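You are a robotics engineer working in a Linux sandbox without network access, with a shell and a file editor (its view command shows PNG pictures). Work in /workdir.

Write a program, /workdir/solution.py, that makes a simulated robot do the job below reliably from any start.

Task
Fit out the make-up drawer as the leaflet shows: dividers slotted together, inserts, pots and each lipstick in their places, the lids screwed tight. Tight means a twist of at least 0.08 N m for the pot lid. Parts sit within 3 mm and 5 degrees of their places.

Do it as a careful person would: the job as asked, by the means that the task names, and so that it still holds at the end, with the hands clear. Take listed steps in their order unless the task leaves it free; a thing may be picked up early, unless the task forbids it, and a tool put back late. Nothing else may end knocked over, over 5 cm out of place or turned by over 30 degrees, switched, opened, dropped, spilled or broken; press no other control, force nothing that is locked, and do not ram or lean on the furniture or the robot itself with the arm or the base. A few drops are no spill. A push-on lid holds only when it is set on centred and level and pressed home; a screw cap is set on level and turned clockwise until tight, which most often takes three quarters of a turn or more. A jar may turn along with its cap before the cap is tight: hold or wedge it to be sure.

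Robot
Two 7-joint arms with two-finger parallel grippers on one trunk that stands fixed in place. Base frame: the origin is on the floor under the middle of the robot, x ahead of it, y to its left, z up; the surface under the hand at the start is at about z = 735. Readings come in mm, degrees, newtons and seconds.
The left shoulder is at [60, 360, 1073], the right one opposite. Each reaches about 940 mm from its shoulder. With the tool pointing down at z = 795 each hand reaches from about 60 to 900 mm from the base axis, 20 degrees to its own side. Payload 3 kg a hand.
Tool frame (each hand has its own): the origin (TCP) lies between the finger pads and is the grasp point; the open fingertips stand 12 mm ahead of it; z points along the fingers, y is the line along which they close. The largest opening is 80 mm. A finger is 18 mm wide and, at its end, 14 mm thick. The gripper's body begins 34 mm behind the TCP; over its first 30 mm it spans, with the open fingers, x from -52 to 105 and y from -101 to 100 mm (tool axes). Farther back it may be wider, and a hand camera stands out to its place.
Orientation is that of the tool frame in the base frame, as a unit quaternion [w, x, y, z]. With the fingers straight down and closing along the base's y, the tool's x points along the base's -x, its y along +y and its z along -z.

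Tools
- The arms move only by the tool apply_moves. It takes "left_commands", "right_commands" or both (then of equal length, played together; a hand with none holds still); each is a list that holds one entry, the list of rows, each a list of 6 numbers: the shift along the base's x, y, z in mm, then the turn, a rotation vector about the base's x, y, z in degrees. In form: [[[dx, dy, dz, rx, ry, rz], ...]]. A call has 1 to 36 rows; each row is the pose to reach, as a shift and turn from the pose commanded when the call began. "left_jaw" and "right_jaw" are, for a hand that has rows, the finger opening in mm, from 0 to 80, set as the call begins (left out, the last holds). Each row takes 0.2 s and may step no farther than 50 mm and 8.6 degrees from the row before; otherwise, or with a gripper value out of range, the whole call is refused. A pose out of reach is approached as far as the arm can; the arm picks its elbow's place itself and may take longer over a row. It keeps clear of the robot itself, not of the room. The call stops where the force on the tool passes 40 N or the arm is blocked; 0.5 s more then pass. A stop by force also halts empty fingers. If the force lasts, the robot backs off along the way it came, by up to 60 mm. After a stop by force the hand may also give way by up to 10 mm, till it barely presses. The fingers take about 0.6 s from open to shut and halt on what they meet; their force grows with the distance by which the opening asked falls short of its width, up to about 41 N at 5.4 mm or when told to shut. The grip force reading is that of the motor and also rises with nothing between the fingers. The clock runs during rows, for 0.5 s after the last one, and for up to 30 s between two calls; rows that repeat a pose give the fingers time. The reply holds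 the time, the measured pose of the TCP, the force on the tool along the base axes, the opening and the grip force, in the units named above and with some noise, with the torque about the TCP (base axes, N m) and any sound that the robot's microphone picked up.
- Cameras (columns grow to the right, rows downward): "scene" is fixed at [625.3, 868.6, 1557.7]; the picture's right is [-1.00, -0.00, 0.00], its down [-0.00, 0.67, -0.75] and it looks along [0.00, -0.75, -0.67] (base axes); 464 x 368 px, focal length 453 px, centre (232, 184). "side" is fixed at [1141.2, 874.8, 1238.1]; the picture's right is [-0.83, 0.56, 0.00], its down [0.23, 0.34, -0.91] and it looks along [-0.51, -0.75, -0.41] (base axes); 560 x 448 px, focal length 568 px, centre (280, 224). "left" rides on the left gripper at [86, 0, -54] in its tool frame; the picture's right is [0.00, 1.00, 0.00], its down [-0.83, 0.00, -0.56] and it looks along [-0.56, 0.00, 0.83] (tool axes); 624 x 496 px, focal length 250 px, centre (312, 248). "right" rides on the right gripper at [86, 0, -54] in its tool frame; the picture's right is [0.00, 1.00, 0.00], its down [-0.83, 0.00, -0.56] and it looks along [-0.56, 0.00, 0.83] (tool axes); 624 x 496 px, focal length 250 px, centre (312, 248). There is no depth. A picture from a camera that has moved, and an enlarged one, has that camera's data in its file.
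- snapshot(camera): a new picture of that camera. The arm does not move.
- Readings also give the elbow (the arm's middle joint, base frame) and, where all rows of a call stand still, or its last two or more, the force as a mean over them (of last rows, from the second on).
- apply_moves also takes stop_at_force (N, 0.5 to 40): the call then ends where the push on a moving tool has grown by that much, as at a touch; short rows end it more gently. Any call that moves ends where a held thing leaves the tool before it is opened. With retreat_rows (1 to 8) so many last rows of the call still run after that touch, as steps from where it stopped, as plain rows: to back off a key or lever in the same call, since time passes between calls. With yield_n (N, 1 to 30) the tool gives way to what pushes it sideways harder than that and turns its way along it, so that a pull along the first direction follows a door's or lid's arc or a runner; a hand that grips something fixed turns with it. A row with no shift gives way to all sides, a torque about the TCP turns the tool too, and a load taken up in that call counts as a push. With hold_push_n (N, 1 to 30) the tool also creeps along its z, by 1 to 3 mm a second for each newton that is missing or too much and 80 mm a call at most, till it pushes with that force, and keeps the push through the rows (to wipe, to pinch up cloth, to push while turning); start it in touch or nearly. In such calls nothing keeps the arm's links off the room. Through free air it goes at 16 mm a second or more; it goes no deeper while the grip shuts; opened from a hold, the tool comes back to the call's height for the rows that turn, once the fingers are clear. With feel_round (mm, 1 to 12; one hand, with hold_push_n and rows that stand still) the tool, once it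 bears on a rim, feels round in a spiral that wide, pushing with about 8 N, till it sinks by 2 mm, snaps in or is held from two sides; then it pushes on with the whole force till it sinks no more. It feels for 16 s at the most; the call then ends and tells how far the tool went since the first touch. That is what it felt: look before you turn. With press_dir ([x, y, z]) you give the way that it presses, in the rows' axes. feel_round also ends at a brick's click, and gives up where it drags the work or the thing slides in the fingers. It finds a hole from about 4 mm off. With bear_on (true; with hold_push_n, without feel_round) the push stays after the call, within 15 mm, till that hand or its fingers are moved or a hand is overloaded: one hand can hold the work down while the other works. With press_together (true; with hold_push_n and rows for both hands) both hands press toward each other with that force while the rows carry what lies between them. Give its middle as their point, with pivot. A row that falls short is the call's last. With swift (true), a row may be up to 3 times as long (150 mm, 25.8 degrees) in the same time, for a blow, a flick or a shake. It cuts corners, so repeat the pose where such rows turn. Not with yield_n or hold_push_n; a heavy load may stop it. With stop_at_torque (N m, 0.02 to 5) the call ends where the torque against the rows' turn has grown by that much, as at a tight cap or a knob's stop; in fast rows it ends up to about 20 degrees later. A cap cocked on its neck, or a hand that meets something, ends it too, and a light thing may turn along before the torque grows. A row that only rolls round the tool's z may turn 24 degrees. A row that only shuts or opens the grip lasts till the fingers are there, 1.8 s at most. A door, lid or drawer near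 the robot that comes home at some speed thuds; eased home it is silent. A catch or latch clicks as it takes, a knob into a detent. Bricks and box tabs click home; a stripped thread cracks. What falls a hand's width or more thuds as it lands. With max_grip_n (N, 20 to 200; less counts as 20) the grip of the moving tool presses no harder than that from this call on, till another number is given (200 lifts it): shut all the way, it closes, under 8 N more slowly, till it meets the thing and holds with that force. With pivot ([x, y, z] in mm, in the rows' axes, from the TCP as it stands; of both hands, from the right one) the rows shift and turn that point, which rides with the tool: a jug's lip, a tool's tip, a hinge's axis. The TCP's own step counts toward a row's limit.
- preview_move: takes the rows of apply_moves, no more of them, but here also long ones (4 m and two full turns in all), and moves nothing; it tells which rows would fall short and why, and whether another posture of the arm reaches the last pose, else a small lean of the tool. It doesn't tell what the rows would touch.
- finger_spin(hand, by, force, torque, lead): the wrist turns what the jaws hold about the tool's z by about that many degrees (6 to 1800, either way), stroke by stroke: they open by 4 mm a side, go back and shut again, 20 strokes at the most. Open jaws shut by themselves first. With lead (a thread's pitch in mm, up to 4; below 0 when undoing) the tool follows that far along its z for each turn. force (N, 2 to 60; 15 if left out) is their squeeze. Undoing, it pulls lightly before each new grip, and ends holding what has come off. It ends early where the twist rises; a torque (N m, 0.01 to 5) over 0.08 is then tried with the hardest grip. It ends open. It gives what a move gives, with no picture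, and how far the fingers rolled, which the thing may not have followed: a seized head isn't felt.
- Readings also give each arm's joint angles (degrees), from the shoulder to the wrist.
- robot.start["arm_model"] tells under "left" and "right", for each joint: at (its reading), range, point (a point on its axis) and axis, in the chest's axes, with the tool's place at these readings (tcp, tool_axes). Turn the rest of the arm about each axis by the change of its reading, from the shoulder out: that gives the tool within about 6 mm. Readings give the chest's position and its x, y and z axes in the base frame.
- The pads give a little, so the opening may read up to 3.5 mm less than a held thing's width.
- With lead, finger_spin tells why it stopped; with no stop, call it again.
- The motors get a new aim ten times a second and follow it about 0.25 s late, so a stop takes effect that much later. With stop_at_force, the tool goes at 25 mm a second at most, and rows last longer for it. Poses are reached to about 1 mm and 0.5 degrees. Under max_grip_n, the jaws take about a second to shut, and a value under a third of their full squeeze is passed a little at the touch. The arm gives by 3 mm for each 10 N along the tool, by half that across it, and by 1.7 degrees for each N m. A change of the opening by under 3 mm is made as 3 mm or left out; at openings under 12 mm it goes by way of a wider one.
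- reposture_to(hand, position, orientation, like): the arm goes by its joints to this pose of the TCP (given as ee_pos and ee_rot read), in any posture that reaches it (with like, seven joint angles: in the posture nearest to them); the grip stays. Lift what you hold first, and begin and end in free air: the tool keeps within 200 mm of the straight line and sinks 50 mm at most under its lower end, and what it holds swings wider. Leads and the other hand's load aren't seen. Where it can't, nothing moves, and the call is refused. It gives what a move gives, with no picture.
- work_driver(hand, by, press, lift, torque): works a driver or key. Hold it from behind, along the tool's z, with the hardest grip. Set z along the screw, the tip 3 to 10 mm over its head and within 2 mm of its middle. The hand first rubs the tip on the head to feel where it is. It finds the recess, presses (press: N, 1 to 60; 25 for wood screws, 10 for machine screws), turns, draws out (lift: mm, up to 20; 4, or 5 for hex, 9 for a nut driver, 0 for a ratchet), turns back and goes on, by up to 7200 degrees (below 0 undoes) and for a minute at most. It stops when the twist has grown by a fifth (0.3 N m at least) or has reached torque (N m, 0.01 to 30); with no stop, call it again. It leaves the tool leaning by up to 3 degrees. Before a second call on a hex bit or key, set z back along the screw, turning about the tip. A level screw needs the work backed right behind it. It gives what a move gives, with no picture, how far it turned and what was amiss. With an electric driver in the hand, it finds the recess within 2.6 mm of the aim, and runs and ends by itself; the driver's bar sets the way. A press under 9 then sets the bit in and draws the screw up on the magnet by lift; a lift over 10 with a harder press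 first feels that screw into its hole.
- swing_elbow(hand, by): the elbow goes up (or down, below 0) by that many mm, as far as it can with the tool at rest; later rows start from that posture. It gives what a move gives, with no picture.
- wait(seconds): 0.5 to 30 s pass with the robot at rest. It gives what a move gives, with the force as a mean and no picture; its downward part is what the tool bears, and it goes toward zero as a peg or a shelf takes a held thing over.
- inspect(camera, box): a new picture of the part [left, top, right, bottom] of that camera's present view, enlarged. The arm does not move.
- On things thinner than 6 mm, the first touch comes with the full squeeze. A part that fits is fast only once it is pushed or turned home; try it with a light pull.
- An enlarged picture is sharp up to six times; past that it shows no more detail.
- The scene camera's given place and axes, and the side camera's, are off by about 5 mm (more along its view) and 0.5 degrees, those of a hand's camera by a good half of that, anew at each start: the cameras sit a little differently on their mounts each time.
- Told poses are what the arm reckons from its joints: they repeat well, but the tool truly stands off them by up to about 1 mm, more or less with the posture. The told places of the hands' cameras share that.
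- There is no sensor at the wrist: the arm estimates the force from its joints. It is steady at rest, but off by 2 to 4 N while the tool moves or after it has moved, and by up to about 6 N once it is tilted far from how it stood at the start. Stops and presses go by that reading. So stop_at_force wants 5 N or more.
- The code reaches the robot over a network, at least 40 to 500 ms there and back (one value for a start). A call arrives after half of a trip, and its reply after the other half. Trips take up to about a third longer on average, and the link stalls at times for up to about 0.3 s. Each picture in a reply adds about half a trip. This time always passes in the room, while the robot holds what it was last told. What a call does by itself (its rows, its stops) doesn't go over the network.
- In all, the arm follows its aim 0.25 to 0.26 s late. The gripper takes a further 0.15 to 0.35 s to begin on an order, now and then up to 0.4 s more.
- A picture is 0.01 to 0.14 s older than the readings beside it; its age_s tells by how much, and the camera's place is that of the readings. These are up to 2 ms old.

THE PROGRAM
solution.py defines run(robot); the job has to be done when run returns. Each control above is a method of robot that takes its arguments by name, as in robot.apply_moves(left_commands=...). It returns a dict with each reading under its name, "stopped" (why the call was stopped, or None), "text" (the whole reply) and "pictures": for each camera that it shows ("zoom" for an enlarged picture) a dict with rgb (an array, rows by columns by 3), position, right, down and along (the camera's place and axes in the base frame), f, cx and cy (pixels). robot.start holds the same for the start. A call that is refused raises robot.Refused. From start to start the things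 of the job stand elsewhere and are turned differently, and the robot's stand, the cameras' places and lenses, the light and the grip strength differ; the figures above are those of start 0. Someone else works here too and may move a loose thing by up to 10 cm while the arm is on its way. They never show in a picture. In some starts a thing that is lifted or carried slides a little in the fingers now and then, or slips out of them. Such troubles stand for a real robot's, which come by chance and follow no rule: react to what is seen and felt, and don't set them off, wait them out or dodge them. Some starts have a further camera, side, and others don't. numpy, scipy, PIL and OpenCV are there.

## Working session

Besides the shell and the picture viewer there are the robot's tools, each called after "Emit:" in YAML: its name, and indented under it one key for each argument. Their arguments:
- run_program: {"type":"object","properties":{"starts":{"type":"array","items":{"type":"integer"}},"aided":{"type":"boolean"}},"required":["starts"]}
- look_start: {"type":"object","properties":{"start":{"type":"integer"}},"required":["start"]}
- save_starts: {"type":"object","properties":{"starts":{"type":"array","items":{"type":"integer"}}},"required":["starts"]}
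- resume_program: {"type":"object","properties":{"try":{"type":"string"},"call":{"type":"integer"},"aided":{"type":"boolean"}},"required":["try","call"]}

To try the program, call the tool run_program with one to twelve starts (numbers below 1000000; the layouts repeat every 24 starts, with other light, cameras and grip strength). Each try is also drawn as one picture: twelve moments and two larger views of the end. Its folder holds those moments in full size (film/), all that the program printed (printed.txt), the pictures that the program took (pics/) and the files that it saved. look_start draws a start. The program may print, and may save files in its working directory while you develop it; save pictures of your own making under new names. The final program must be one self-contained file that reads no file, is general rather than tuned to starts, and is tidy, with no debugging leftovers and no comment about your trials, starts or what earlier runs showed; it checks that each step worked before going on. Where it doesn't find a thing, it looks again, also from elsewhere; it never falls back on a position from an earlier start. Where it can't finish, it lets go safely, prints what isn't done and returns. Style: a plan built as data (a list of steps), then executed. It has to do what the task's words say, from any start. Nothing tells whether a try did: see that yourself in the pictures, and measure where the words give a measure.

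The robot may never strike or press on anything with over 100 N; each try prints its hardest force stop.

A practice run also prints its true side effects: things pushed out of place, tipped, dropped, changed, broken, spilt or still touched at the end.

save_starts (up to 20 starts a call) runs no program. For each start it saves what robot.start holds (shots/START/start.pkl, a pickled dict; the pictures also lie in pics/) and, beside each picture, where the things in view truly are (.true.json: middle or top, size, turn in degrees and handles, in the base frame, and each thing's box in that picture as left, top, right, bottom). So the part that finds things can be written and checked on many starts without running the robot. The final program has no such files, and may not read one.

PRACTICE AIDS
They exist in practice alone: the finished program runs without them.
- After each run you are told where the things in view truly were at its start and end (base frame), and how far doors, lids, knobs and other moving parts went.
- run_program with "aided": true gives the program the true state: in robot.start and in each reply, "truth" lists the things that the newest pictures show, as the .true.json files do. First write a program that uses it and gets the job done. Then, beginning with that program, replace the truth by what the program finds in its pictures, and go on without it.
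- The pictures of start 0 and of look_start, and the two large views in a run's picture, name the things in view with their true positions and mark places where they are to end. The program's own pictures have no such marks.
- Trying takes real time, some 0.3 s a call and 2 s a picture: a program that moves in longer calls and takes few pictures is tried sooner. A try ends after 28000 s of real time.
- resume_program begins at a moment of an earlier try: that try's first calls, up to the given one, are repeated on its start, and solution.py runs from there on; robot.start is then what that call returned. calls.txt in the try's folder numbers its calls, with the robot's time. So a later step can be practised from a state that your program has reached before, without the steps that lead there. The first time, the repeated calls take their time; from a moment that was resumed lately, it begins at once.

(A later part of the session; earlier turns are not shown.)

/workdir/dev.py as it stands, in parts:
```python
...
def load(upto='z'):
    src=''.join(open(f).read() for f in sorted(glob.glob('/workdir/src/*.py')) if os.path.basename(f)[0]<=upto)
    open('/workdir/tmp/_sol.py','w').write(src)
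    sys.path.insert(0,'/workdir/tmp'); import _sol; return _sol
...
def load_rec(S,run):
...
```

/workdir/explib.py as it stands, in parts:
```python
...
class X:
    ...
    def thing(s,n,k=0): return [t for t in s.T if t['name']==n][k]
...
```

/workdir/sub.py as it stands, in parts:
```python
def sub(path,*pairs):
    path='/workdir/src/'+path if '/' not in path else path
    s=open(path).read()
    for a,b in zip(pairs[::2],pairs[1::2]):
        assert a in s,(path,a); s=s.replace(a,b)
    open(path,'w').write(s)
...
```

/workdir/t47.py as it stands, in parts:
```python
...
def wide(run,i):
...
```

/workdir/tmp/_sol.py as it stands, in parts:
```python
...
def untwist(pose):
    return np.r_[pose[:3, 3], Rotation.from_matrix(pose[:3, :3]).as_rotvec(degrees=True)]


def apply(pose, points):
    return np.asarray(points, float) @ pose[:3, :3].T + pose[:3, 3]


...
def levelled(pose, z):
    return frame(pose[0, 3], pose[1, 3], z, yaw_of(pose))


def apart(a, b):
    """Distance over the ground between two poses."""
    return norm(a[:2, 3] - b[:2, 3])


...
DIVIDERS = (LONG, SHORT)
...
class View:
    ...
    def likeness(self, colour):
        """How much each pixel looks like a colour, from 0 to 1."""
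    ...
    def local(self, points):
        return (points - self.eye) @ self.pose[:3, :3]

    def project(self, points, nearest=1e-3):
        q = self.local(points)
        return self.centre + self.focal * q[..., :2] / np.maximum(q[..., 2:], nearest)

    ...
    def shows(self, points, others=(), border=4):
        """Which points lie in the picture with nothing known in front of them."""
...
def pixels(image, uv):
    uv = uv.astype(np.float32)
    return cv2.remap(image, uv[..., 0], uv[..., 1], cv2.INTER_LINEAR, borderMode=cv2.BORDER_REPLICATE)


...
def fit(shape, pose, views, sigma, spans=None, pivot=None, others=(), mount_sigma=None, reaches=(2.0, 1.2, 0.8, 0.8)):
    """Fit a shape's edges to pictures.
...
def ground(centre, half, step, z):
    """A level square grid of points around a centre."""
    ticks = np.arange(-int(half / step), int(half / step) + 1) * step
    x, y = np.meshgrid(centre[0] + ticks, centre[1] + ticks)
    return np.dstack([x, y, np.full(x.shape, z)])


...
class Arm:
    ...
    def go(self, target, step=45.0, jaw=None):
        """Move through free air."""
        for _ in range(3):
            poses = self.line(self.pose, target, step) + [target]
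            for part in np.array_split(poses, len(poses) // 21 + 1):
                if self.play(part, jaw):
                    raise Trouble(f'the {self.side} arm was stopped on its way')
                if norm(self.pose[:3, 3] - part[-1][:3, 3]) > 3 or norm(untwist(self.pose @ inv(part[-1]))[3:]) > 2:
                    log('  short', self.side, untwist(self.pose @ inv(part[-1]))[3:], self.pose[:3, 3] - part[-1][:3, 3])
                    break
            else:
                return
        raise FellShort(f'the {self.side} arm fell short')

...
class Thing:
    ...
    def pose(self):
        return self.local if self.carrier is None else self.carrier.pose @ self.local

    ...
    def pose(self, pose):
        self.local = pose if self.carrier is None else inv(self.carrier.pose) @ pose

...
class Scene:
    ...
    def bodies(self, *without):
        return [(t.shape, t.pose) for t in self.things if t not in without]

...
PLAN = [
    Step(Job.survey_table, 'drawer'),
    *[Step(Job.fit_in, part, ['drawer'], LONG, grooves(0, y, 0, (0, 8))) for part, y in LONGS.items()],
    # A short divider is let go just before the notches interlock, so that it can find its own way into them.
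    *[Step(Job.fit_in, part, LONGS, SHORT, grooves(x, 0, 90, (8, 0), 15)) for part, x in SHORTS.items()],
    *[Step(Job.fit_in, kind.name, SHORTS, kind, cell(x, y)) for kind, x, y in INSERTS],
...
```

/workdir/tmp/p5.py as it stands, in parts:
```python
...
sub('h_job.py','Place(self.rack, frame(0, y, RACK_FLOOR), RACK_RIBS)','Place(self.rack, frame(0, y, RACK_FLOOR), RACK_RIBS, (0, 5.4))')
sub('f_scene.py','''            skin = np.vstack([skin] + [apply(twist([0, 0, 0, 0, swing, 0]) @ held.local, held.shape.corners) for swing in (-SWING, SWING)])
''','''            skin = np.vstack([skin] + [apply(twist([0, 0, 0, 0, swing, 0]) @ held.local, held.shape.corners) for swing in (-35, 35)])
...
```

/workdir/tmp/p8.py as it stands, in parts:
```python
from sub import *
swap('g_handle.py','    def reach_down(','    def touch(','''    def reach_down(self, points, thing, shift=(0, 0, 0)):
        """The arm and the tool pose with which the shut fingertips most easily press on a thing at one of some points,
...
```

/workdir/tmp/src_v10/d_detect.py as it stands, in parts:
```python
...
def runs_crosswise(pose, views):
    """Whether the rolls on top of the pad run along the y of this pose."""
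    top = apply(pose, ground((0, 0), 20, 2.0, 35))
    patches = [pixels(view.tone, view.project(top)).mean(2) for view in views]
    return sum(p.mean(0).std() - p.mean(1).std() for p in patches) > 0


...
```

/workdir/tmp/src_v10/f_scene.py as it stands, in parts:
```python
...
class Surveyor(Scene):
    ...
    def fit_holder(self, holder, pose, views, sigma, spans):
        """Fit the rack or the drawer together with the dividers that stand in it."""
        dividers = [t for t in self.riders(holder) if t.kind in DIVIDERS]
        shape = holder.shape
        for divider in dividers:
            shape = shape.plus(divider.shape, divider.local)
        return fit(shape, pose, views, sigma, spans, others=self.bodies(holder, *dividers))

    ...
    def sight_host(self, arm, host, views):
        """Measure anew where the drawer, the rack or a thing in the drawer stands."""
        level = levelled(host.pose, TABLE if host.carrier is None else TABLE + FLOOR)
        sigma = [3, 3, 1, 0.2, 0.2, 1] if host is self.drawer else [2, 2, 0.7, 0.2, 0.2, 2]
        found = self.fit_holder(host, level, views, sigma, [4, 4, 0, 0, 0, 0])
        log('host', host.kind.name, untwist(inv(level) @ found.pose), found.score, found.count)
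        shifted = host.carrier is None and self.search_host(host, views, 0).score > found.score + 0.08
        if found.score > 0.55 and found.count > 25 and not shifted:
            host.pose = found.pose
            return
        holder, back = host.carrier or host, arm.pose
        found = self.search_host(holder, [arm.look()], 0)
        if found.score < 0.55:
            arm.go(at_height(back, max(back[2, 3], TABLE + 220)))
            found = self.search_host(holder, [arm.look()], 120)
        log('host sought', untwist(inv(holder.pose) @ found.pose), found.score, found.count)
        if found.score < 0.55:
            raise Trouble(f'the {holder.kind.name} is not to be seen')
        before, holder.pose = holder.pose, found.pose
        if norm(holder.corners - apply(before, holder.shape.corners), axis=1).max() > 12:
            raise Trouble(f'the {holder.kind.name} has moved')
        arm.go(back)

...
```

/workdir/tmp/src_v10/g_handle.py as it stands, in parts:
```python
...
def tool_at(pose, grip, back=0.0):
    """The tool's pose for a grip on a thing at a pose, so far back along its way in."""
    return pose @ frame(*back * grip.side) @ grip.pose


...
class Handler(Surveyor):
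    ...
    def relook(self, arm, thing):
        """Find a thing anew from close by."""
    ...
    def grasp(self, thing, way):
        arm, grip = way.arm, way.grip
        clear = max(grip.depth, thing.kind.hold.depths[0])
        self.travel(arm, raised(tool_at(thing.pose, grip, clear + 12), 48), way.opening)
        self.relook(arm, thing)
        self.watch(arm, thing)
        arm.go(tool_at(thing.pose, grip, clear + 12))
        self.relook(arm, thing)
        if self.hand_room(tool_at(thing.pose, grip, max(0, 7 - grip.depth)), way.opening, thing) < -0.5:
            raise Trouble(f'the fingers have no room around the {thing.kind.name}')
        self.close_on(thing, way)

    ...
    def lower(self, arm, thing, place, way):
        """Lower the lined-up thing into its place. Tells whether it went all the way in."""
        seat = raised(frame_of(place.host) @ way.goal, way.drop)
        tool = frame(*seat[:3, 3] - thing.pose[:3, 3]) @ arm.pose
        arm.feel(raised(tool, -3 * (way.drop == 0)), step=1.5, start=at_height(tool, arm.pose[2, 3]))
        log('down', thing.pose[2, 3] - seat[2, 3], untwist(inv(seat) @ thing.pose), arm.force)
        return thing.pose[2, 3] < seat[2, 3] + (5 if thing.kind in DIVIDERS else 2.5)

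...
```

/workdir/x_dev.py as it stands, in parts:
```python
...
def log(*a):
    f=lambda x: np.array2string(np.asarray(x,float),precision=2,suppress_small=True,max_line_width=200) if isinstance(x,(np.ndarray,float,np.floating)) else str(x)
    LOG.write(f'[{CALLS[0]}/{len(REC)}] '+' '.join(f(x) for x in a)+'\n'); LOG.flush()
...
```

View /workdir/tmp/a.png

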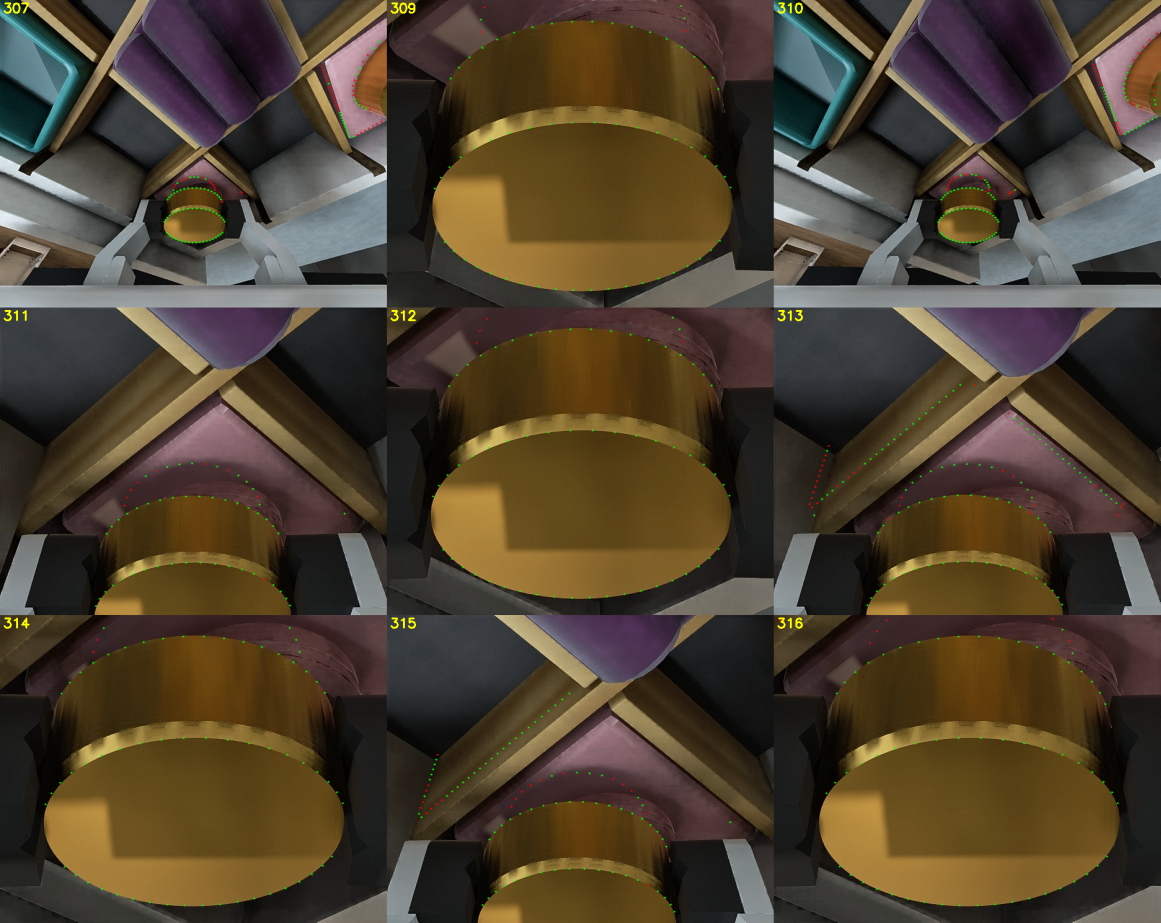

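```bash
cd /workdir; cat > t51.py <<'EOF'
"""pot pose: as seen when it was put in, against the sightings under the held lid, against the first sighting with the lid on"""
from dev import *; S=load()
import re,glob,sys
from multiprocessing import Pool
inv=np.linalg.inv
def one(r):
    d,view,scene=load_rec(S,r); S.log=lambda *a:None; L=open(f'runs/{r}/log.txt').read().splitlines(); out=[]; ref={}
    key=lambda t: tuple(np.sign(t.local[:2,3]))
    step=None; rows={}
    for l in L:
        m=re.match(r'\[(\d+)/(\d+)\] (.*)',l)
        if not m: continue
        n,t=int(m[2]),m[3]
        if t.startswith('#### STEP'): step=int(t.split()[2])
        if t.startswith('check pot'):
            sc=scene(n); seat=S.PLAN[step].place.pose; pot=min([x for x in sc.things if x.kind is S.POT and x.carrier is sc.drawer],key=lambda x:S.apart(x.local,seat))
            f=S.fit(pot.shape,pot.pose,[view(n-2),view(n-1)],[2,2,.7,.3,.3,3],[3,3,0,0,0,4],others=sc.bodies(pot)); ref[key(pot)]=S.levelled(inv(sc.drawer.pose)@f.pose,6)
        if t.startswith('host pot'):
            sc=scene(n-1); pot=sc.parts[S.PLAN[step].place.host]; k=key(pot); P=sc.drawer.pose@ref[k]; V=[view(n-2),view(n-1)]
            f=S.fit(pot.shape,P,V,[1,1,.5,.2,.2,1],None,others=sc.bodies(pot),reaches=(1.2,.8,.8))
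            w=S.fit(pot.shape,P,V,[2,2,.7,.2,.2,2],[4,4,0,0,0,0],others=sc.bodies(pot))
            rows.setdefault(k,[]).append((S.untwist(inv(P)@f.pose)[:2],f.score,f.count,S.untwist(inv(P)@w.pose)[:2],w.score,w.count))
    return r,rows
A=[]
for r,rows in Pool(2).map(one,sys.argv[1:]):
    for k,v in rows.items():
        print(r,k[0],k[1],' | '.join(f'{a[0]:.1f},{a[1]:.1f} {b:.2f} {c} w {d[0]:.1f},{d[1]:.1f} {e:.2f} {f}' for a,b,c,d,e,f in v[:3])); A+=[np.r_[x[0],x[3]] for x in v[1:3]]
print(np.sqrt((np.array(A)**2).mean(0)))
EOF
time python3 t51.py 059_start45 059_start46 059_start47 059_start48 059_start49 059_start51 059_start52 056_start39 056_start40 056_start42 056_start43
```

```text
059_start45 -1.0 1.0 -0.2,-0.6 0.99 166 w -0.1,-0.6 0.99 166 | -0.3,-0.8 0.95 73 w -0.2,-0.9 0.95 73
059_start45 1.0 1.0 -1.1,-0.6 0.97 151 w -1.2,-0.6 0.97 151 | -0.8,-0.8 1.00 50 w -1.2,-1.0 1.00 76 | -0.7,-0.7 0.92 51 w -1.0,2.7 0.88 51
059_start45 -1.0 -1.0 0.0,-0.4 0.98 81 w -0.0,-0.5 0.99 81 | -0.0,-0.3 1.00 44 w -0.1,-0.3 1.00 44
059_start45 1.0 -1.0 -0.0,-0.7 0.96 85 w 0.1,-0.9 0.95 85 | -0.1,-0.8 0.97 38 w 0.0,-1.0 0.97 38
059_start46 -1.0 1.0 -0.1,0.0 1.00 143 w -0.1,0.0 1.00 143 | 0.0,0.2 0.98 52 w -0.1,0.2 0.98 52
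059_start46 1.0 1.0 -0.2,-0.9 0.99 149 w -0.2,-1.0 0.99 149 | -0.0,-0.9 0.96 77 w -0.1,-1.0 0.97 78
059_start46 -1.0 -1.0 -0.0,0.2 0.99 83 w -0.1,0.3 1.00 83 | -0.1,-0.0 1.00 41 w -0.1,0.0 1.00 41
059_start46 1.0 -1.0 0.0,-0.1 0.99 88 w 0.0,-0.1 0.99 88 | -0.0,-0.0 0.98 43 w -0.1,0.0 0.98 43
059_start47 -1.0 1.0 0.3,-0.0 1.00 118 w 0.3,-0.0 1.00 118 | 0.4,-0.1 0.91 45 w 0.5,-0.0 0.93 45 | 0.4,-0.1 0.91 45 w 0.5,-0.0 0.91 44
059_start47 1.0 1.0 0.1,-0.9 0.97 146 w -0.0,-1.0 0.98 147 | 0.3,-1.2 0.94 51 w 0.3,-1.3 0.94 51 | 0.2,-1.2 0.94 50 w -2.7,1.6 0.71 55
059_start47 -1.0 -1.0 -0.1,-0.2 0.99 82 w -0.2,-0.2 0.99 82 | 0.0,-0.0 1.00 36 w -0.0,-0.1 1.00 36
059_start47 1.0 -1.0 -0.8,0.2 1.00 153 w -0.8,0.2 1.00 153 | -0.7,-0.1 0.96 51 w 2.3,0.2 0.66 29 | -0.7,0.1 1.00 52 w 2.0,-4.5 0.56 25
059_start48 -1.0 1.0 0.4,-0.0 0.99 160 w 0.4,-0.0 0.99 160 | 0.1,0.1 0.89 55 w 0.1,0.1 0.87 55
059_start48 1.0 1.0 -0.0,-0.7 0.99 148 w -0.1,-0.8 0.99 148 | 0.0,-0.8 0.94 79 w -0.1,-0.9 0.95 80
059_start48 -1.0 -1.0 -0.1,0.1 1.00 81 w -0.1,0.2 1.00 81 | 0.0,0.0 1.00 40 w 0.0,0.0 1.00 40
059_start48 1.0 -1.0 0.2,-0.9 0.98 82 w 0.4,-1.1 0.99 82 | 0.3,-1.0 0.96 28 w 0.5,-1.2 0.96 28
059_start49 -1.0 1.0 0.1,-0.0 0.99 160 w 0.2,-0.1 0.99 159 | 0.0,-0.3 0.92 65 w 0.0,-0.4 0.94 65
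059_start49 1.0 1.0 -0.1,-0.6 0.99 146 w -0.1,-0.7 0.99 147 | 0.1,-0.5 0.99 77 w 0.0,-0.6 0.99 77
059_start49 -1.0 -1.0 -0.2,-0.1 1.00 80 w -0.3,-0.2 0.99 80 | -0.1,-0.0 0.97 38 w -0.2,-0.1 0.95 38
059_start49 1.0 -1.0 0.1,-0.1 0.99 82 w 0.2,-0.2 0.99 82 | -0.2,-0.0 0.94 32 w -0.2,-0.1 0.97 32
059_start51 -1.0 1.0 -0.0,0.1 1.00 112 w -0.0,0.1 1.00 112 | 0.1,0.2 0.92 53 w 0.2,0.1 0.92 53
059_start51 1.0 1.0 -0.2,-0.5 0.98 147 w -0.3,-0.6 0.98 147 | 0.0,-0.4 0.90 51 w -0.4,2.3 0.47 36
059_start51 -1.0 -1.0 0.1,-0.2 0.99 81 w 0.0,-0.3 0.98 81 | 0.3,-0.2 1.00 42 w 0.3,-0.3 1.00 42
059_start51 1.0 -1.0 0.5,0.0 0.96 81 w 0.6,0.1 0.96 81 | 0.3,-0.1 1.00 37 w 0.4,-0.0 1.00 37
059_start52 -1.0 1.0 -0.6,0.1 0.98 142 w -0.7,0.2 0.98 142 | -0.3,0.1 0.86 37 w -0.4,0.2 0.81 37
059_start52 1.0 1.0 0.1,-1.0 0.99 148 w 0.0,-1.0 0.99 149 | 0.4,-0.9 0.96 49 w 1.3,0.7 0.67 39 | 0.2,-1.0 0.93 54 w 1.1,1.2 0.71 21
059_start52 -1.0 -1.0 -0.2,0.3 0.99 81 w -0.3,0.4 0.99 81 | -0.1,0.2 1.00 38 w -0.2,0.3 1.00 38
059_start52 1.0 -1.0 -0.5,-0.2 1.00 80 w -0.5,-0.2 0.95 80 | -0.5,-0.0 1.00 39 w -0.5,-0.0 1.00 39
056_start39 -1.0 1.0 -0.1,0.1 0.97 130 w -0.1,0.1 0.97 129 | -0.2,0.1 0.86 64 w -0.6,0.3 0.88 64
056_start39 1.0 1.0 -0.3,-0.7 0.97 151 w -0.3,-0.7 0.97 151 | -0.2,-0.7 0.92 79 w 2.0,2.6 0.32 31
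056_start39 -1.0 -1.0 -0.3,0.1 0.99 83 w -0.3,0.1 0.99 83 | -0.5,0.1 0.90 31 w -0.5,0.1 0.90 31
056_start39 1.0 -1.0 -0.2,-0.1 0.98 81 w -0.1,-0.2 0.99 81 | -0.6,0.1 1.00 40 w -0.7,0.1 1.00 40
056_start40 -1.0 1.0 0.1,-0.1 0.99 94 w 0.2,-0.1 0.99 94 | -0.2,0.0 0.98 47 w -0.2,0.1 0.96 47
056_start40 1.0 1.0 -0.2,-1.0 0.95 149 w -0.3,-1.1 0.94 149 | -0.1,-1.0 0.97 80 w -0.2,-1.1 0.97 80
056_start40 -1.0 -1.0 -0.3,0.2 1.00 81 w -0.3,0.2 1.00 81 | -0.2,-0.1 1.00 35 w -0.3,-0.1 1.00 35
056_start40 1.0 -1.0 0.3,-1.0 0.95 85 w 0.4,-1.2 0.97 69 | -0.2,-1.1 1.00 40 w -0.1,-1.2 1.00 40
056_start42 -1.0 1.0 -0.1,0.4 0.97 147 w -0.1,0.5 0.97 147 | -0.1,0.2 0.97 79 w -0.1,0.3 0.96 78
056_start42 1.0 1.0 0.2,0.5 0.96 81 w 0.2,0.5 0.96 81 | 0.2,0.3 0.95 41 w 0.3,0.3 0.98 41
056_start42 -1.0 -1.0 1.0,-0.1 0.77 144 w 0.9,1.4 0.99 115 | 0.9,-0.0 0.77 82 w 0.9,1.5 0.94 52
056_start42 1.0 -1.0 0.2,0.5 0.95 177 w 0.2,0.5 0.95 178 | 0.3,0.7 0.97 91 w 0.3,-2.5 0.83 63 | 0.3,0.6 1.00 68 w 0.4,-2.3 0.76 54
056_start43 -1.0 1.0 0.1,0.4 0.98 144 w 0.1,0.4 0.98 144 | -0.3,0.1 0.92 37 w -0.3,0.0 0.86 37
056_start43 1.0 1.0 0.8,-0.3 0.97 145 w 0.8,-0.4 0.97 145 | 0.8,-0.0 0.90 48 w 3.6,0.0 0.63 81
056_start43 -1.0 -1.0 0.3,0.0 1.00 81 w 0.4,-0.0 0.99 81 | 0.4,0.1 0.97 34 w 0.5,0.0 0.97 34
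056_start43 1.0 -1.0 0.2,-1.2 0.86 148 w -0.5,-1.1 0.78 131 | -0.2,-1.2 0.70 44 w -0.7,-1.2 0.79 57
[0.36 0.56 0.93 1.19]
real	0m7.153s
user	0m12.478s
sys	0m0.863s
```

```bash
cd /workdir; cat > tmp/p61.py <<'EOF'
from sub import *
sub('f_scene.py','''        found = self.fit_holder(host, level, views, sigma, [4, 4, 0, 0, 0, 0])
        log('host',''','''        near, wide = (self.fit_holder(host, level, views, sigma, spans) for spans in (None, [4, 4, 0, 0, 0, 0]))
        found = wide if wide.score > near.score + 0.04 and wide.count > 0.7 * near.count else near
        log('host',''')
sub('g_handle.py','''        return thing.pose[2, 3] < seat[2, 3] + (5 if thing.kind in DIVIDERS else 2.5)''',
'''        leeway = max(5, 0.3 * (place.mouth - way.goal[2, 3]) - way.drop) if thing.kind in DIVIDERS else 2.5
        return thing.pose[2, 3] < seat[2, 3] + leeway''')
EOF
PYTHONPATH=. python3 tmp/p61.py
cat > t52.py <<'EOF'
"""replay the host sightings of the lid steps with the present sight_host"""
from dev import *; S=load()
import re,glob,sys
inv=np.linalg.inv
for r in sys.argv[1:]:
    d,view,scene=load_rec(S,r); S.log=lambda *a:None; L=open(f'runs/{r}/log.txt').read().splitlines(); step=None; cur={}
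    for l in L:
        m=re.match(r'\[(\d+)/(\d+)\] (.*)',l)
        if not m: continue
        n,t=int(m[2]),m[3]
        if t.startswith('#### STEP'): step=int(t.split()[2])
        if t.startswith('host pot'):
            sc=scene(n-1); pot=sc.parts[S.PLAN[step].place.host]; V=[view(n-2),view(n-1)]
            if step in cur: pot.pose=cur[step][-1]
            a=sc.arms[0]; a.look=lambda *x: 1/0
            try: sc.sight_host(a,pot,V)
            except ZeroDivisionError: pass
            cur.setdefault(step,[]).append(pot.pose)
    for s,P in cur.items():
        if len(P)>2: print(r,s,' '.join('%.1f,%.1f'%tuple(S.untwist(inv(P[0])@p)[:2]) for p in P[1:]))
EOF
python3 t52.py 059_start45 059_start47 059_start51 059_start52 056_start39 056_start42 056_start43;  python3 show.py 059_start52 0.9 "ring pad" 87 88 90 92
```

```text
059_start45 21 0.0,-0.3 0.4,-0.2 -0.1,-0.2 0.1,-0.1 -0.2,-0.4 -0.1,-0.2
059_start47 17 0.1,-0.1 0.1,-0.1
059_start47 21 0.3,-0.3 0.2,-0.2 0.2,-0.1 0.2,-0.2
059_start47 29 0.2,-0.4 0.2,-0.2 0.3,-0.3 0.2,-0.5 0.2,-0.4 0.1,-0.5 0.3,-1.1 0.3,-0.9 0.3,-0.8 -0.1,-1.3 0.2,-1.0 0.2,-1.0 0.0,-1.4 0.2,-1.3 0.3,-1.6 0.2,-1.9 0.6,-2.6 0.7,-2.2 0.2,-2.1 0.5,-2.2 0.5,-2.0 0.5,-2.2
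059_start52 21 0.4,0.2 0.2,0.1 0.3,-0.1
056_start42 29 0.1,0.2 0.1,0.1 -0.1,0.1
```

View /workdir/tmp/a.png

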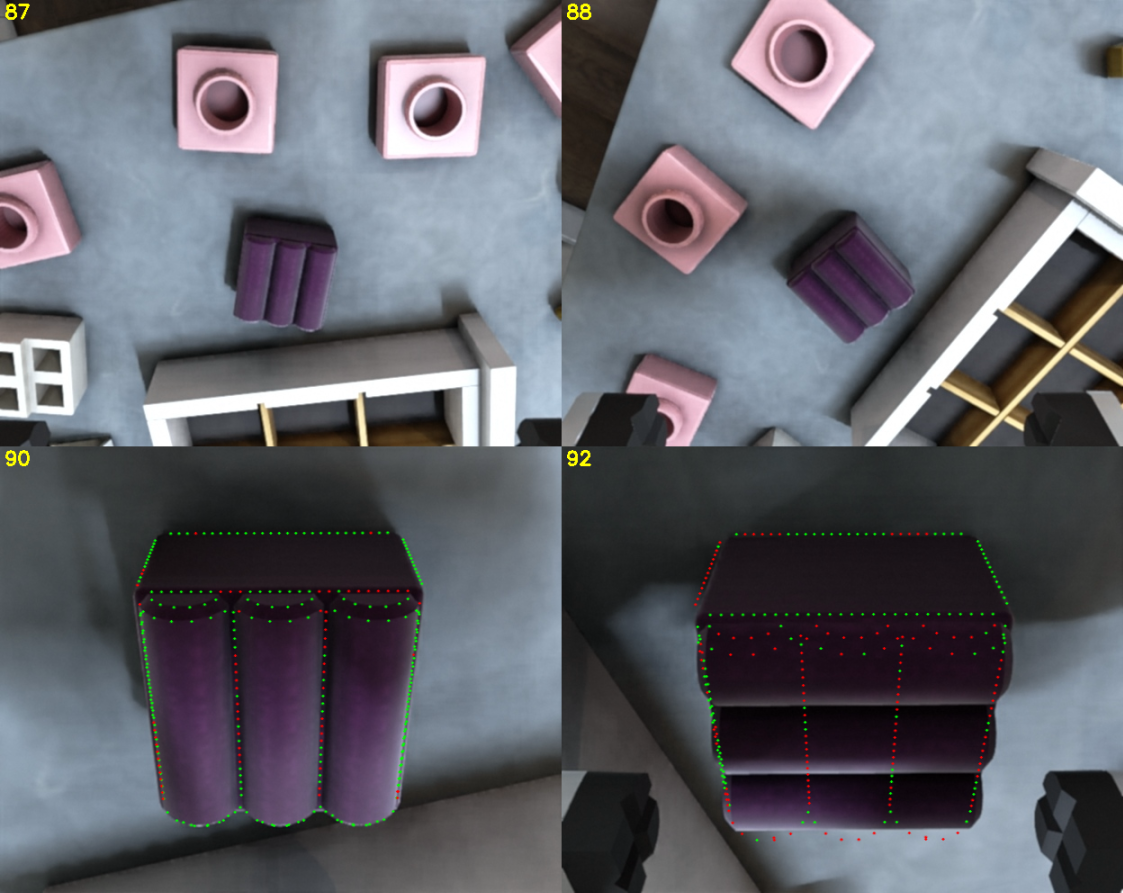

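```bash
cd /workdir; cat > t53.py <<'EOF'
from dev import *; S=load()
import re,glob,sys
from multiprocessing import Pool
def one(r):
    d,view,scene=load_rec(S,r); S.log=lambda *a:None; out=[]
    if 's6' not in d['marks']: return out
    P=[t for t in scene('s6').things if t.kind is S.PAD][0].pose
    for i,x in enumerate(d['rec']):
        if x['call']>d['marks']['s7'][0]+12: break
        if x['state'] is None: continue
        v=view(i); top=S.apply(P,S.ground((0,0),20,2.0,35))
        if v.shows(top.reshape(-1,3)).all() and np.linalg.norm(v.eye-P[:3,3])<450 and x['call']>20 and v.likeness('purple')[tuple(v.project(top).reshape(-1,2).round().astype(int).T[::-1])].mean()>0.3:
            p=S.pixels(v.tone,v.project(top)).mean(2); a,b=p.mean(0),p.mean(1)
            out.append((r,i,np.linalg.norm(v.eye-P[:3,3]),a.std()/b.std(),np.diff(a,2).std()/np.diff(b,2).std(),np.diff(a).std()/np.diff(b).std()))
    return out
R=sum(Pool(2).map(one,[r[5:] for r in sorted(glob.glob('runs/05[69]_start*')+glob.glob('runs/047_start*'))]),[])
X=np.array([r[2:] for r in R]); print(len(X))
for k in (1,2,3): print(k,np.percentile(X[:,k],[50,90,99,100]),(X[:,k]>1).sum(),'near',np.sort(X[X[:,0]<250,k])[-4:])
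for r in sorted(R,key=lambda r:-max(r[3:]))[:8]: print(r[:2],np.array(r[2:]))
EOF
time python3 t53.py
```

```text
205
1 [0.17 0.61 1.12 1.74] 6 near [0.83 0.9  0.97 0.99]
2 [0.08 0.18 0.38 0.82] 0 near [0.11 0.12 0.13 0.14]
3 [0.08 0.2  0.58 0.68] 0 near [0.13 0.13 0.15 0.16]
('059_start48', 58) [383.48   1.74   0.22   0.68]
('059_start48', 59) [383.48   1.49   0.24   0.58]
('056_start39', 12) [398.88   1.12   0.2    0.44]
('059_start48', 67) [349.55   1.07   0.14   0.37]
('056_start41', 72) [285.08   1.05   0.31   0.43]
('059_start48', 49) [423.04   1.02   0.38   0.67]
('047_start22', 139) [138.79   0.99   0.08   0.15]
('047_start28', 119) [143.79   0.97   0.11   0.13]
real	0m4.225s
user	0m6.938s
sys	0m0.908s
```

```bash
cd /workdir; cat > tmp/p62.py <<'EOF'
from sub import *
sub('d_detect.py','''    return sum(p.mean(0).std() - p.mean(1).std() for p in patches) > 0''','''    return sum(np.diff(p.mean(0), 2).std() - np.diff(p.mean(1), 2).std() for p in patches) > 0''')
sub('g_handle.py','''        arm.go(tool_at(thing.pose, grip, clear + 12))
        self.relook(arm, thing)
''','''        for _ in range(3):
            arm.go(tool_at(thing.pose, grip, clear + 12))
            self.relook(arm, thing)
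            if norm(untwist(inv(arm.pose) @ tool_at(thing.pose, grip, clear + 12))) < 4:
                break
''')
EOF
PYTHONPATH=. python3 tmp/p62.py
awk -F'[][/]' '$2>=368 && $2<=840' runs/059_start50/log.txt | grep -v -E "watch|host drawer|  short right \[[- ]*0\.[0-4]" | sed 's/array(//g; s/  */ /g' | cut -c1-170 | awk 'NR<22 || (NR>52)'; python3 show.py 059_start50 0.62 "short divider,rack" 62 63 66 70 93 94 96 97 98
```

```text
[368/91] way short divider right cost 0. at [-87.5 6.3 14. ] pitch 0 stretch [671] 33. None None
[368/91] chain 11.34 [('right', [0., 1., 0.]), [-88., 6., 14.]), 0), ('left', [1., 0., 0.]), [96., 0., 14.]), 0), ('right', [0., 0., 1.]), [12., -0., 23.]), 0)]
[370/92] relook short divider [-0.13 0. -0.22 -1.01 -0.11 0. ] 1. 125
[374/94] relook short divider [ 0.23 -0.03 -0.13 -0.02 0.02 -0.01] 0.98 124
[376/94] grip short divider [-1.02 1.1 0.29 -0.06 0.12 -0.24]
[380/96] load SLID [-0.01 -0.3 0.37 0. -0.08 0.81] 0.46 0.27 [-0.13 -0.92 -4.99 0.1 -6.36 -1.42] 0.84 0.52 141 27.
[385/96] meeting [ 320. -360. 885.] [-0.45 0.41 -0.79] [-0.25 -0.86 -0.44]
[387/98] load SLID [-0. 0.38 -0.08 0.02 0. -0.34] 0.61 0.5 [ 0.08 -0.16 3.66 0.02 3.78 0.21] 0.78 0.59 170 27.
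[391/99] offered [-2.89 -2.54 -0.01 0.12 0.03 -0.02] 0.36 182
[395/99] elbow left [ 56.1 143. 1317. ] [ -36.9 241. 1361.1]
[395/99] TROUBLE left short divider the short divider is not to be seen in the right hand
[403/99] LET GO short divider [ 728.95 -542.13 23.11]
[404/99] #### STEP 3 left short divider fit_in cpu 116 MB 398 657
[416/103] sought short divider 0.96 419 tilt 120 lean 30 [-1. 2.08 18.91] in drawer [-183.51 34.89 18.88] in rack [ -1.57 -56.47 18.46]
[417/103] way short divider right cost 0. at [-87.5 -0.69 14.43] pitch 0 stretch [667] 30.87 None None
[417/103] chain 11.07 [('right', [ 0., 1., -1.]), [-88., -1., 14.]), 0), ('left', [1., 0., 0.]), [96., 0., 14.]), 0), ('right', [0., 0., 1.]), [12., -0., 23.]), 0)]
[419/104] relook short divider [ 0.16 0.01 -0.08 -0.06 -0.05 0.01] 0.99 77
[422/106] relook short divider [-0.2 0.01 0.03 0.04 0.01 0.02] 0.96 73
[424/106] grip short divider [ 2.67 0. -15.43 -0.35 -0.02 0.22]
[426/106] TROUBLE left short divider the fingers did not get hold of the short divider
[427/106] #### STEP 3 left short divider fit_in cpu 133 MB 425 707
[494/124] way short divider right cost 0. at [88.79 11.81 14. ] pitch -8 stretch [704] 42. None None
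[494/124] chain 15.8 [('right', [0., 1., 0.]), [89., 12., 14.]), -7), ('left', [-1., 0., 0.]), [-96., 0., 14.]), 0), ('right', [0., 0., 1.]), [12., -0., 23.]), 0)]
[498/125] relook short divider [ 3.08 -2.57 -0.9 1.09 -0.29 1.47] 0.88 117
[501/127] relook short divider [ 0.03 1.06 -0. 3.94 0.02 -0.16] 0.82 91
[503/127] grip short divider [ 0.05 3.96 -9.51 1.46 -0.35 0.28]
[505/127] short right [ 0.51 -1.3 -0.27] [-7.78 -0.62 -4.54]
[506/127] short right [ 0.51 -1.3 -0.27] [-8.88 -0.32 -4.14]
[507/127] TROUBLE middle short divider the right arm fell short
[508/127] #### STEP 4 middle short divider fit_in cpu 161 MB 425 842
[513/128] way short divider right cost 0. at [-87.5 -0.69 14.43] pitch 0 stretch [668] 28.87 None None
[513/128] chain 16.07 [('right', [ 0., 1., -1.]), [-88., -1., 14.]), 0), ('left', [1., 0., 0.]), [96., 0., 14.]), 0), ('right', [0., 0., 1.]), [12., -0., 23.]), 0)]
[515/129] relook short divider [-0.12 -1.44 -1.9 0.37 -0.46 0.36] 0.94 169
[519/131] relook short divider [ 0.23 0.05 -0.35 0.44 0.02 -0.02] 0.98 158
[521/131] grip short divider [ 0.42 -0.84 -9.03 0.35 -0.08 -0.13]
[523/131] TROUBLE middle short divider the fingers did not get hold of the short divider
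[524/131] #### STEP 4 middle short divider fit_in cpu 168 MB 425 865
[528/132] way short divider right cost 0. at [-87.5 -0.69 14.43] pitch 0 stretch [667] 34.87 None None
[528/132] chain 15.66 [('right', [ 0., 1., -1.]), [-88., -1., 14.]), 0), ('left', [1., 0., 0.]), [96., 0., 14.]), 0), ('right', [0., 0., 1.]), [12., -0., 23.]), 0)]
[530/133] relook short divider [ 0.73 0.43 1.77 -0.55 0.32 -0.11] 0.95 169
[533/135] relook short divider [-1.96 0.85 -0.27 -3.5 -0.22 -0.54] 0.93 153
[533/135] TROUBLE middle short divider the fingers have no room around the short divider
[534/135] #### STEP 4 middle short divider fit_in cpu 175 MB 425 889
[538/136] way short divider right cost 0. at [87.5 10.8 14. ] pitch 0 stretch [684] 31. None None
[538/136] chain 16.88 [('right', [0., 1., 0.]), [88., 11., 14.]), 0), ('left', [-1., 0., 0.]), [-96., 0., 14.]), 0), ('right', [0., 0., 1.]), [12., -0., 23.]), 0)]
[542/137] relook short divider [ 1.71 -0.3 -0.06 -0.4 0.14 0.21] 0.98 81
[545/139] relook short divider [ 0.39 -0.39 0.2 3.52 -0.09 0.35] 1. 74
[547/139] grip short divider [ -0.57 -0.27 -13.84 0.5 0.31 -0.26]
[549/139] TROUBLE middle short divider the fingers did not get hold of the short divider
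[550/139] #### STEP 4 middle short divider fit_in cpu 183 MB 425 909
[554/140] nudge short divider [-6.1 24.25 0. ]
[560/140] rub right 0 0 6 off [-0.8 -0.15] [-2.5 -1.1 6.9]
[571/143] sought short divider 0.87 421 tilt 90 lean 0 [ 5.09 -12.88 21.36] in drawer [-216.69 21.34 21.07] in rack [ 0.7 -21.96 20.57]
[572/143] way short divider right cost 0. at [ -0. -10.8 14. ] pitch 0 stretch [651] 37. None None
[572/143] chain 8.79 [('right', [ 0., -1., 0.]), [ -0., -11., 14.]), 0), ('left', [-1., 0., 0.]), [-96., 0., 14.]), 0), ('right', [0., 0., 1.]), [12., -0., 23.]), 0)]
[574/144] relook short divider [-0.04 0.53 0.19 2.36 0.05 -0.05] 0.99 143
[577/146] relook short divider [ 0.1 -0.07 -0.13 0.27 -0.02 0.01] 0.99 120
[578/146] grip short divider [ 2.26 0.65 -1.74 0.17 0. 0.28]
[581/146] TROUBLE middle short divider the fingers did not get hold of the short divider
[582/146] #### STEP 4 middle short divider fit_in cpu 201 MB 434 953
[586/147] way short divider right cost 0. at [ -0. -10.8 14. ] pitch 0 stretch [643] 37. None None
[586/147] chain 10.76 [('right', [ 0., -1., 0.]), [ -0., -11., 14.]), 0), ('left', [-1., 0., 0.]), [-96., 0., 14.]), 0), ('right', [0., 0., 1.]), [12., -0., 23.]), 0)]
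[588/148] relook short divider [ 1.66 -0.12 23.75 178.5 0.35 -3.96] 0.52 130
[590/149] short right [-17.96 -29.81 -33.34] [-2.06 1.82 24.84]
[591/149] short right [-12.04 -85.32 -66.16] [-2.23 1.54 56.85]
[592/149] short right [-11.93 -85.4 -65.99] [-2.32 0.71 57.23]
[592/149] TROUBLE middle short divider the right arm fell short
[593/149] #### STEP 4 middle short divider fit_in cpu 205 MB 434 965
[597/150] way short divider right cost 0. at [-21.88 10.8 14. ] pitch 0 stretch [635] 37. None None
[597/150] chain 11.34 [('right', [0., 1., 0.]), [-22., 11., 14.]), 0), ('left', [1., 0., 0.]), [96., 0., 14.]), 0), ('right', [0., 0., 1.]), [-12., 0., 23.]), 0)]
[599/151] relook short divider [ 0.08 -1.31 0.02 -6.26 0.1 0.09] 0.65 178
[602/153] relook short divider [ 0.31 -0.23 -0.58 -0.13 -0.93 0.06] 0.55 127
[604/153] grip short divider [ 2.31 0.15 -5.48 0.1 -0.18 -0.15]
[606/153] TROUBLE middle short divider the fingers did not get hold of the short divider
[607/153] == mark s5
[607/153] #### STEP 5 right short divider fit_in cpu 211 MB 434 980
[608/153] way short divider right cost 0. at [-0. 10.8 14. ] pitch 0 stretch [666] 37. None None
[608/153] chain 13.39 [('right', [0., 1., 0.]), [-0., 11., 14.]), 0), ('left', [-1., 0., 0.]), [-96., 0., 14.]), 0), ('right', [0., 0., 1.]), [12., -0., 23.]), 0)]
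[610/154] relook short divider [ 0.19 -1. 0.02 -6.32 0.81 0.17] 0.61 172
[613/156] relook short divider [-0.31 1.47 -1.7 2.65 0.34 -0.12] 0.58 125
[615/156] grip short divider [ 1.23 -0.24 -5.58 -0.24 -0.1 -0.17]
[617/156] TROUBLE right short divider the fingers did not get hold of the short divider
[618/156] #### STEP 5 right short divider fit_in cpu 217 MB 434 993
[622/157] way short divider right cost 0. at [87.5 3.13 15.95] pitch 0 stretch [641] 30.87 None None
[622/157] chain 14.37 [('right', [0., 1., 1.]), [88., 3., 16.]), 0), ('left', [-1., 0., 0.]), [-96., 0., 14.]), 0), ('right', [0., 0., 1.]), [12., -0., 23.]), 0)]
[625/158] relook short divider [ 0.12 0.63 -4.36 -7.89 -0.23 -0.45] 0.62 102
[629/160] relook short divider [ -0.67 -5.58 5.47 -27.2 2.38 1.92] 0.52 86
[631/160] grip short divider [ 3.23 -5.78 -2.99 -2.98 0.15 0.75]
[633/160] short right [ 0.88 -2.68 -0.21] [-11.77 0.73 -24.49]
[634/160] short right [ 0.79 -2.2 -0.37] [-12.47 1.73 -20.99]
[635/160] short right [ 0.73 -2.29 -0.36] [-12.47 1.23 -17.69]
[635/160] TROUBLE right short divider the right arm fell short
[636/160] #### STEP 5 right short divider fit_in cpu 224 MB 434 1013
[639/161] nudge short divider [ 6.3 -24.19 0. ]
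[645/161] rub right 0 0 6 off [-1.1 0.69] [-1.9 1.9 6.3]
[656/164] sought short divider 0.94 439 tilt 120 lean 30 [-0.31 13.68 18.67] in drawer [-188.7 43.82 18.52] in rack [ 17.9 -53.67 17.9 ]
[665/167] sought short divider 0.87 421 tilt 90 lean 0 [ 5.67 -11.31 21.35] in drawer [-221.88 34.65 21.23] in rack [ 5.65 -21.95 20.57]
[666/167] way short divider right cost 0. at [-87.5 -0.69 14.43] pitch 0 stretch [678] 39.87 None None
[666/167] chain 9.63 [('right', [ 0., 1., -1.]), [-88., -1., 14.]), 0), ('left', [1., 0., 0.]), [96., 0., 14.]), 0), ('right', [0., 0., 1.]), [12., -0., 23.]), 0)]
[668/168] relook short divider [-0.07 0.07 -0.08 0.18 -0.03 -0.01] 0.99 78
[671/170] relook short divider [-0.08 -0.01 0.21 -0.05 0.03 0.01] 1. 74
[673/170] grip short divider [ 2.29 0.72 -7.93 -0.24 -0.1 -0.15]
[675/170] TROUBLE right short divider the fingers did not get hold of the short divider
[676/170] #### STEP 5 right short divider fit_in cpu 260 MB 451 1096
[680/171] way short divider right cost 0. at [-87.5 -0.69 14.43] pitch 0 stretch [679] 39.87 None None
[680/171] chain 11.64 [('right', [ 0., 1., -1.]), [-88., -1., 14.]), 0), ('left', [1., 0., 0.]), [96., 0., 14.]), 0), ('right', [0., 0., 1.]), [12., -0., 23.]), 0)]
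[682/172] relook short divider [ 1.27 -1.06 0.32 0.28 -0.47 -0.43] 0.97 78
[685/174] relook short divider [ 0.02 0.25 -0.22 -0.07 0.14 0.21] 0.99 75
[687/174] grip short divider [ 1.42 -0.23 -8.31 -0.24 -0.03 -0.07]
[689/174] TROUBLE right short divider the fingers did not get hold of the short divider
[690/174] #### STEP 5 right short divider fit_in cpu 266 MB 451 1115
[694/175] way short divider right cost 0. at [ -0. -10.8 14. ] pitch 0 stretch [660] 37. None None
[694/175] chain 8.57 [('right', [ 0., -1., 0.]), [ -0., -11., 14.]), 0), ('left', [-1., 0., 0.]), [-96., 0., 14.]), 0), ('right', [0., 0., 1.]), [-12., 0., 23.]), 0)]
[696/176] relook short divider [ 0.51 0.5 2.84 2.01 2.53 -0.27] 0.44 123
[696/176] TROUBLE right short divider not where it was: short divider
[697/176] #### STEP 5 right short divider fit_in cpu 270 MB 451 1126
[709/180] sought short divider 0.87 454 tilt 90 lean 0 [ 7.42 0.88 21.37] in drawer [-229.06 34.26 21.07] in rack [ 3.83 -14.22 20.58]
[710/180] way short divider right cost 0. at [-0. 10.8 14. ] pitch 0 stretch [667] 42. None None
[710/180] chain 8.37 [('right', [0., 1., 0.]), [-0., 11., 14.]), 0), ('left', [-1., 0., 0.]), [-96., 0., 14.]), 0), ('right', [0., 0., 1.]), [12., -0., 23.]), 0)]
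[712/181] relook short divider [-0.48 -0.49 -0.15 -1.48 -0.03 -0.08] 0.97 131
[716/183] relook short divider [ 0.35 -0.01 0.14 -0.32 -0. 0.04] 0.99 125
[717/183] grip short divider [-0. -2.49 -0.32 -0.01 0.01 -0.19]
[721/185] load SLID [ 0. -1.35 0.44 -0.02 -0.14 -0.08] 0.8 0.57 [ 1.39 -1.36 0.65 0.04 -0.1 -0.09] 0.91 0.61 334 26.7
[727/185] meeting [ 320. -420. 870.] [-0.3 0.52 -0.8 ] [ 0.4 -0.69 -0.6 ]
[729/187] load [-0. 0.01 -0.02 0.05 0.02 -0. ] 0.87 0.58 338 26.7
[733/188] offered [ 3.62 -2.48 -0.07 -0.12 0.89 0.13] 0.71 198
[735/189] offered [-2.87 -0.25 -0.69 0.11 -0.72 0.62] 0.75 220
[737/189] grip short divider [-0.01 0.38 1.04 0.2 -0.1 -0.17]
[743/191] load SLID [ 0. 0.79 0.13 -0.82 -0.21 0.57] 0.38 0.24 [ 0.72 -2.27 0.61 0.16 0.02 0.19] 0.87 0.51 480 3.5
[755/191] TROUBLE right short divider the hands cannot meet to pass on the short divider
[760/191] LET GO short divider [ 330.51 -411.91 90.38]
[760/191] #### STEP 5 right short divider fit_in cpu 289 MB 451 1194
[769/193] sought short divider 0.98 207 tilt 111 lean 21 [-17.49 44.06 38.61] in drawer [ 244.87 -157. 37.78] in rack [-289.84 -432.7 37.73]
[773/193] way short divider left cost 0. at [-24.3 9.06 11.4 ] pitch 26 stretch [597] 42.02 None None
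[773/193] chain 7.27 [('left', [ 0., 1., -0.]), [-24., 9., 11.]), 21), ('right', [0., 0., 1.]), [12., -0., 23.]), 0)]
[776/194] relook short divider [-4.04 3.5 0.02 -2.47 0.04 -0.45] 0.74 168
[779/196] relook short divider [ 3.99 -4.72 0.94 -7.76 0.14 0.54] 0.93 163
[781/196] grip short divider [-1.01 -1.14 -0.95 0.06 -0.34 0.18]
[784/196] TROUBLE right short divider the fingers did not get hold of the short divider
[785/196] #### STEP 5 right short divider fit_in cpu 297 MB 451 1222
[788/196] elbow left [-111.9 606. 1201.8] [-132.1 479. 1309. ]
[793/197] way short divider left cost 0. at [-24.85 8.71 14. ] pitch 26 stretch [596] 42. None None
[793/197] chain 8.22 [('left', [0., 1., 0.]), [-25., 9., 14.]), 21), ('right', [0., 0., 1.]), [12., -0., 23.]), 0)]
[796/198] relook short divider [-4.37 1.79 -6.96 7.63 0.39 -3.17] 0.94 171
[799/200] relook short divider [-0.02 0.4 0.24 1.87 -0.13 -0.34] 0.97 124
[801/200] grip short divider [ 0.15 0.38 0.14 0.04 -0.06 0.12]
[805/202] load [ 0. -2.02 -0.17 0.02 -0.04 -0.14] 0.82 0.52 286 26.9
[808/202] short left [ 25.06 -65.89 -42.74] [-179.99 -61.3 0.59]
[809/202] short left [ 25.07 -65.98 -42.59] [-180.19 -61.3 0.49]
[810/202] short left [ 25.07 -65.98 -42.59] [-180.19 -61.3 0.49]
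[810/202] UNWIND left
[811/202] short left [0. 0. 0.] [ 0. 0. -183.5]
[812/202] short left [0. 0. 0.] [ 0. 0. -183.5]
[813/202] short left [0. 0. 0.] [ 0. 0. -183.5]
[816/202] TROUBLE right short divider it found no way there; nothing moved
[824/202] LET GO short divider [ 315.91 -366.4 44. ]
[825/202] == mark s33
[825/202] #### STEP 33 drawer look_over cpu 302 MB 451 1256
[828/202] elbow left [ -94.1 632.9 1166.1] [-130.2 469.9 1315. ]
[837/205] FINAL back long divider [0.44 0.01 0.09] 0.94 408 [ 0.3 -0.02 -0.06]
[837/205] FINAL front long divider [-0.13 -0.16 0.05] 0.95 409 [ 0.3 -0.13 -0.02]
[837/205] FINAL left short divider [-0. 0.32 -0.01] 1. 252 [ 0.42 0.49 -0.06]
[837/205] == mark end
```

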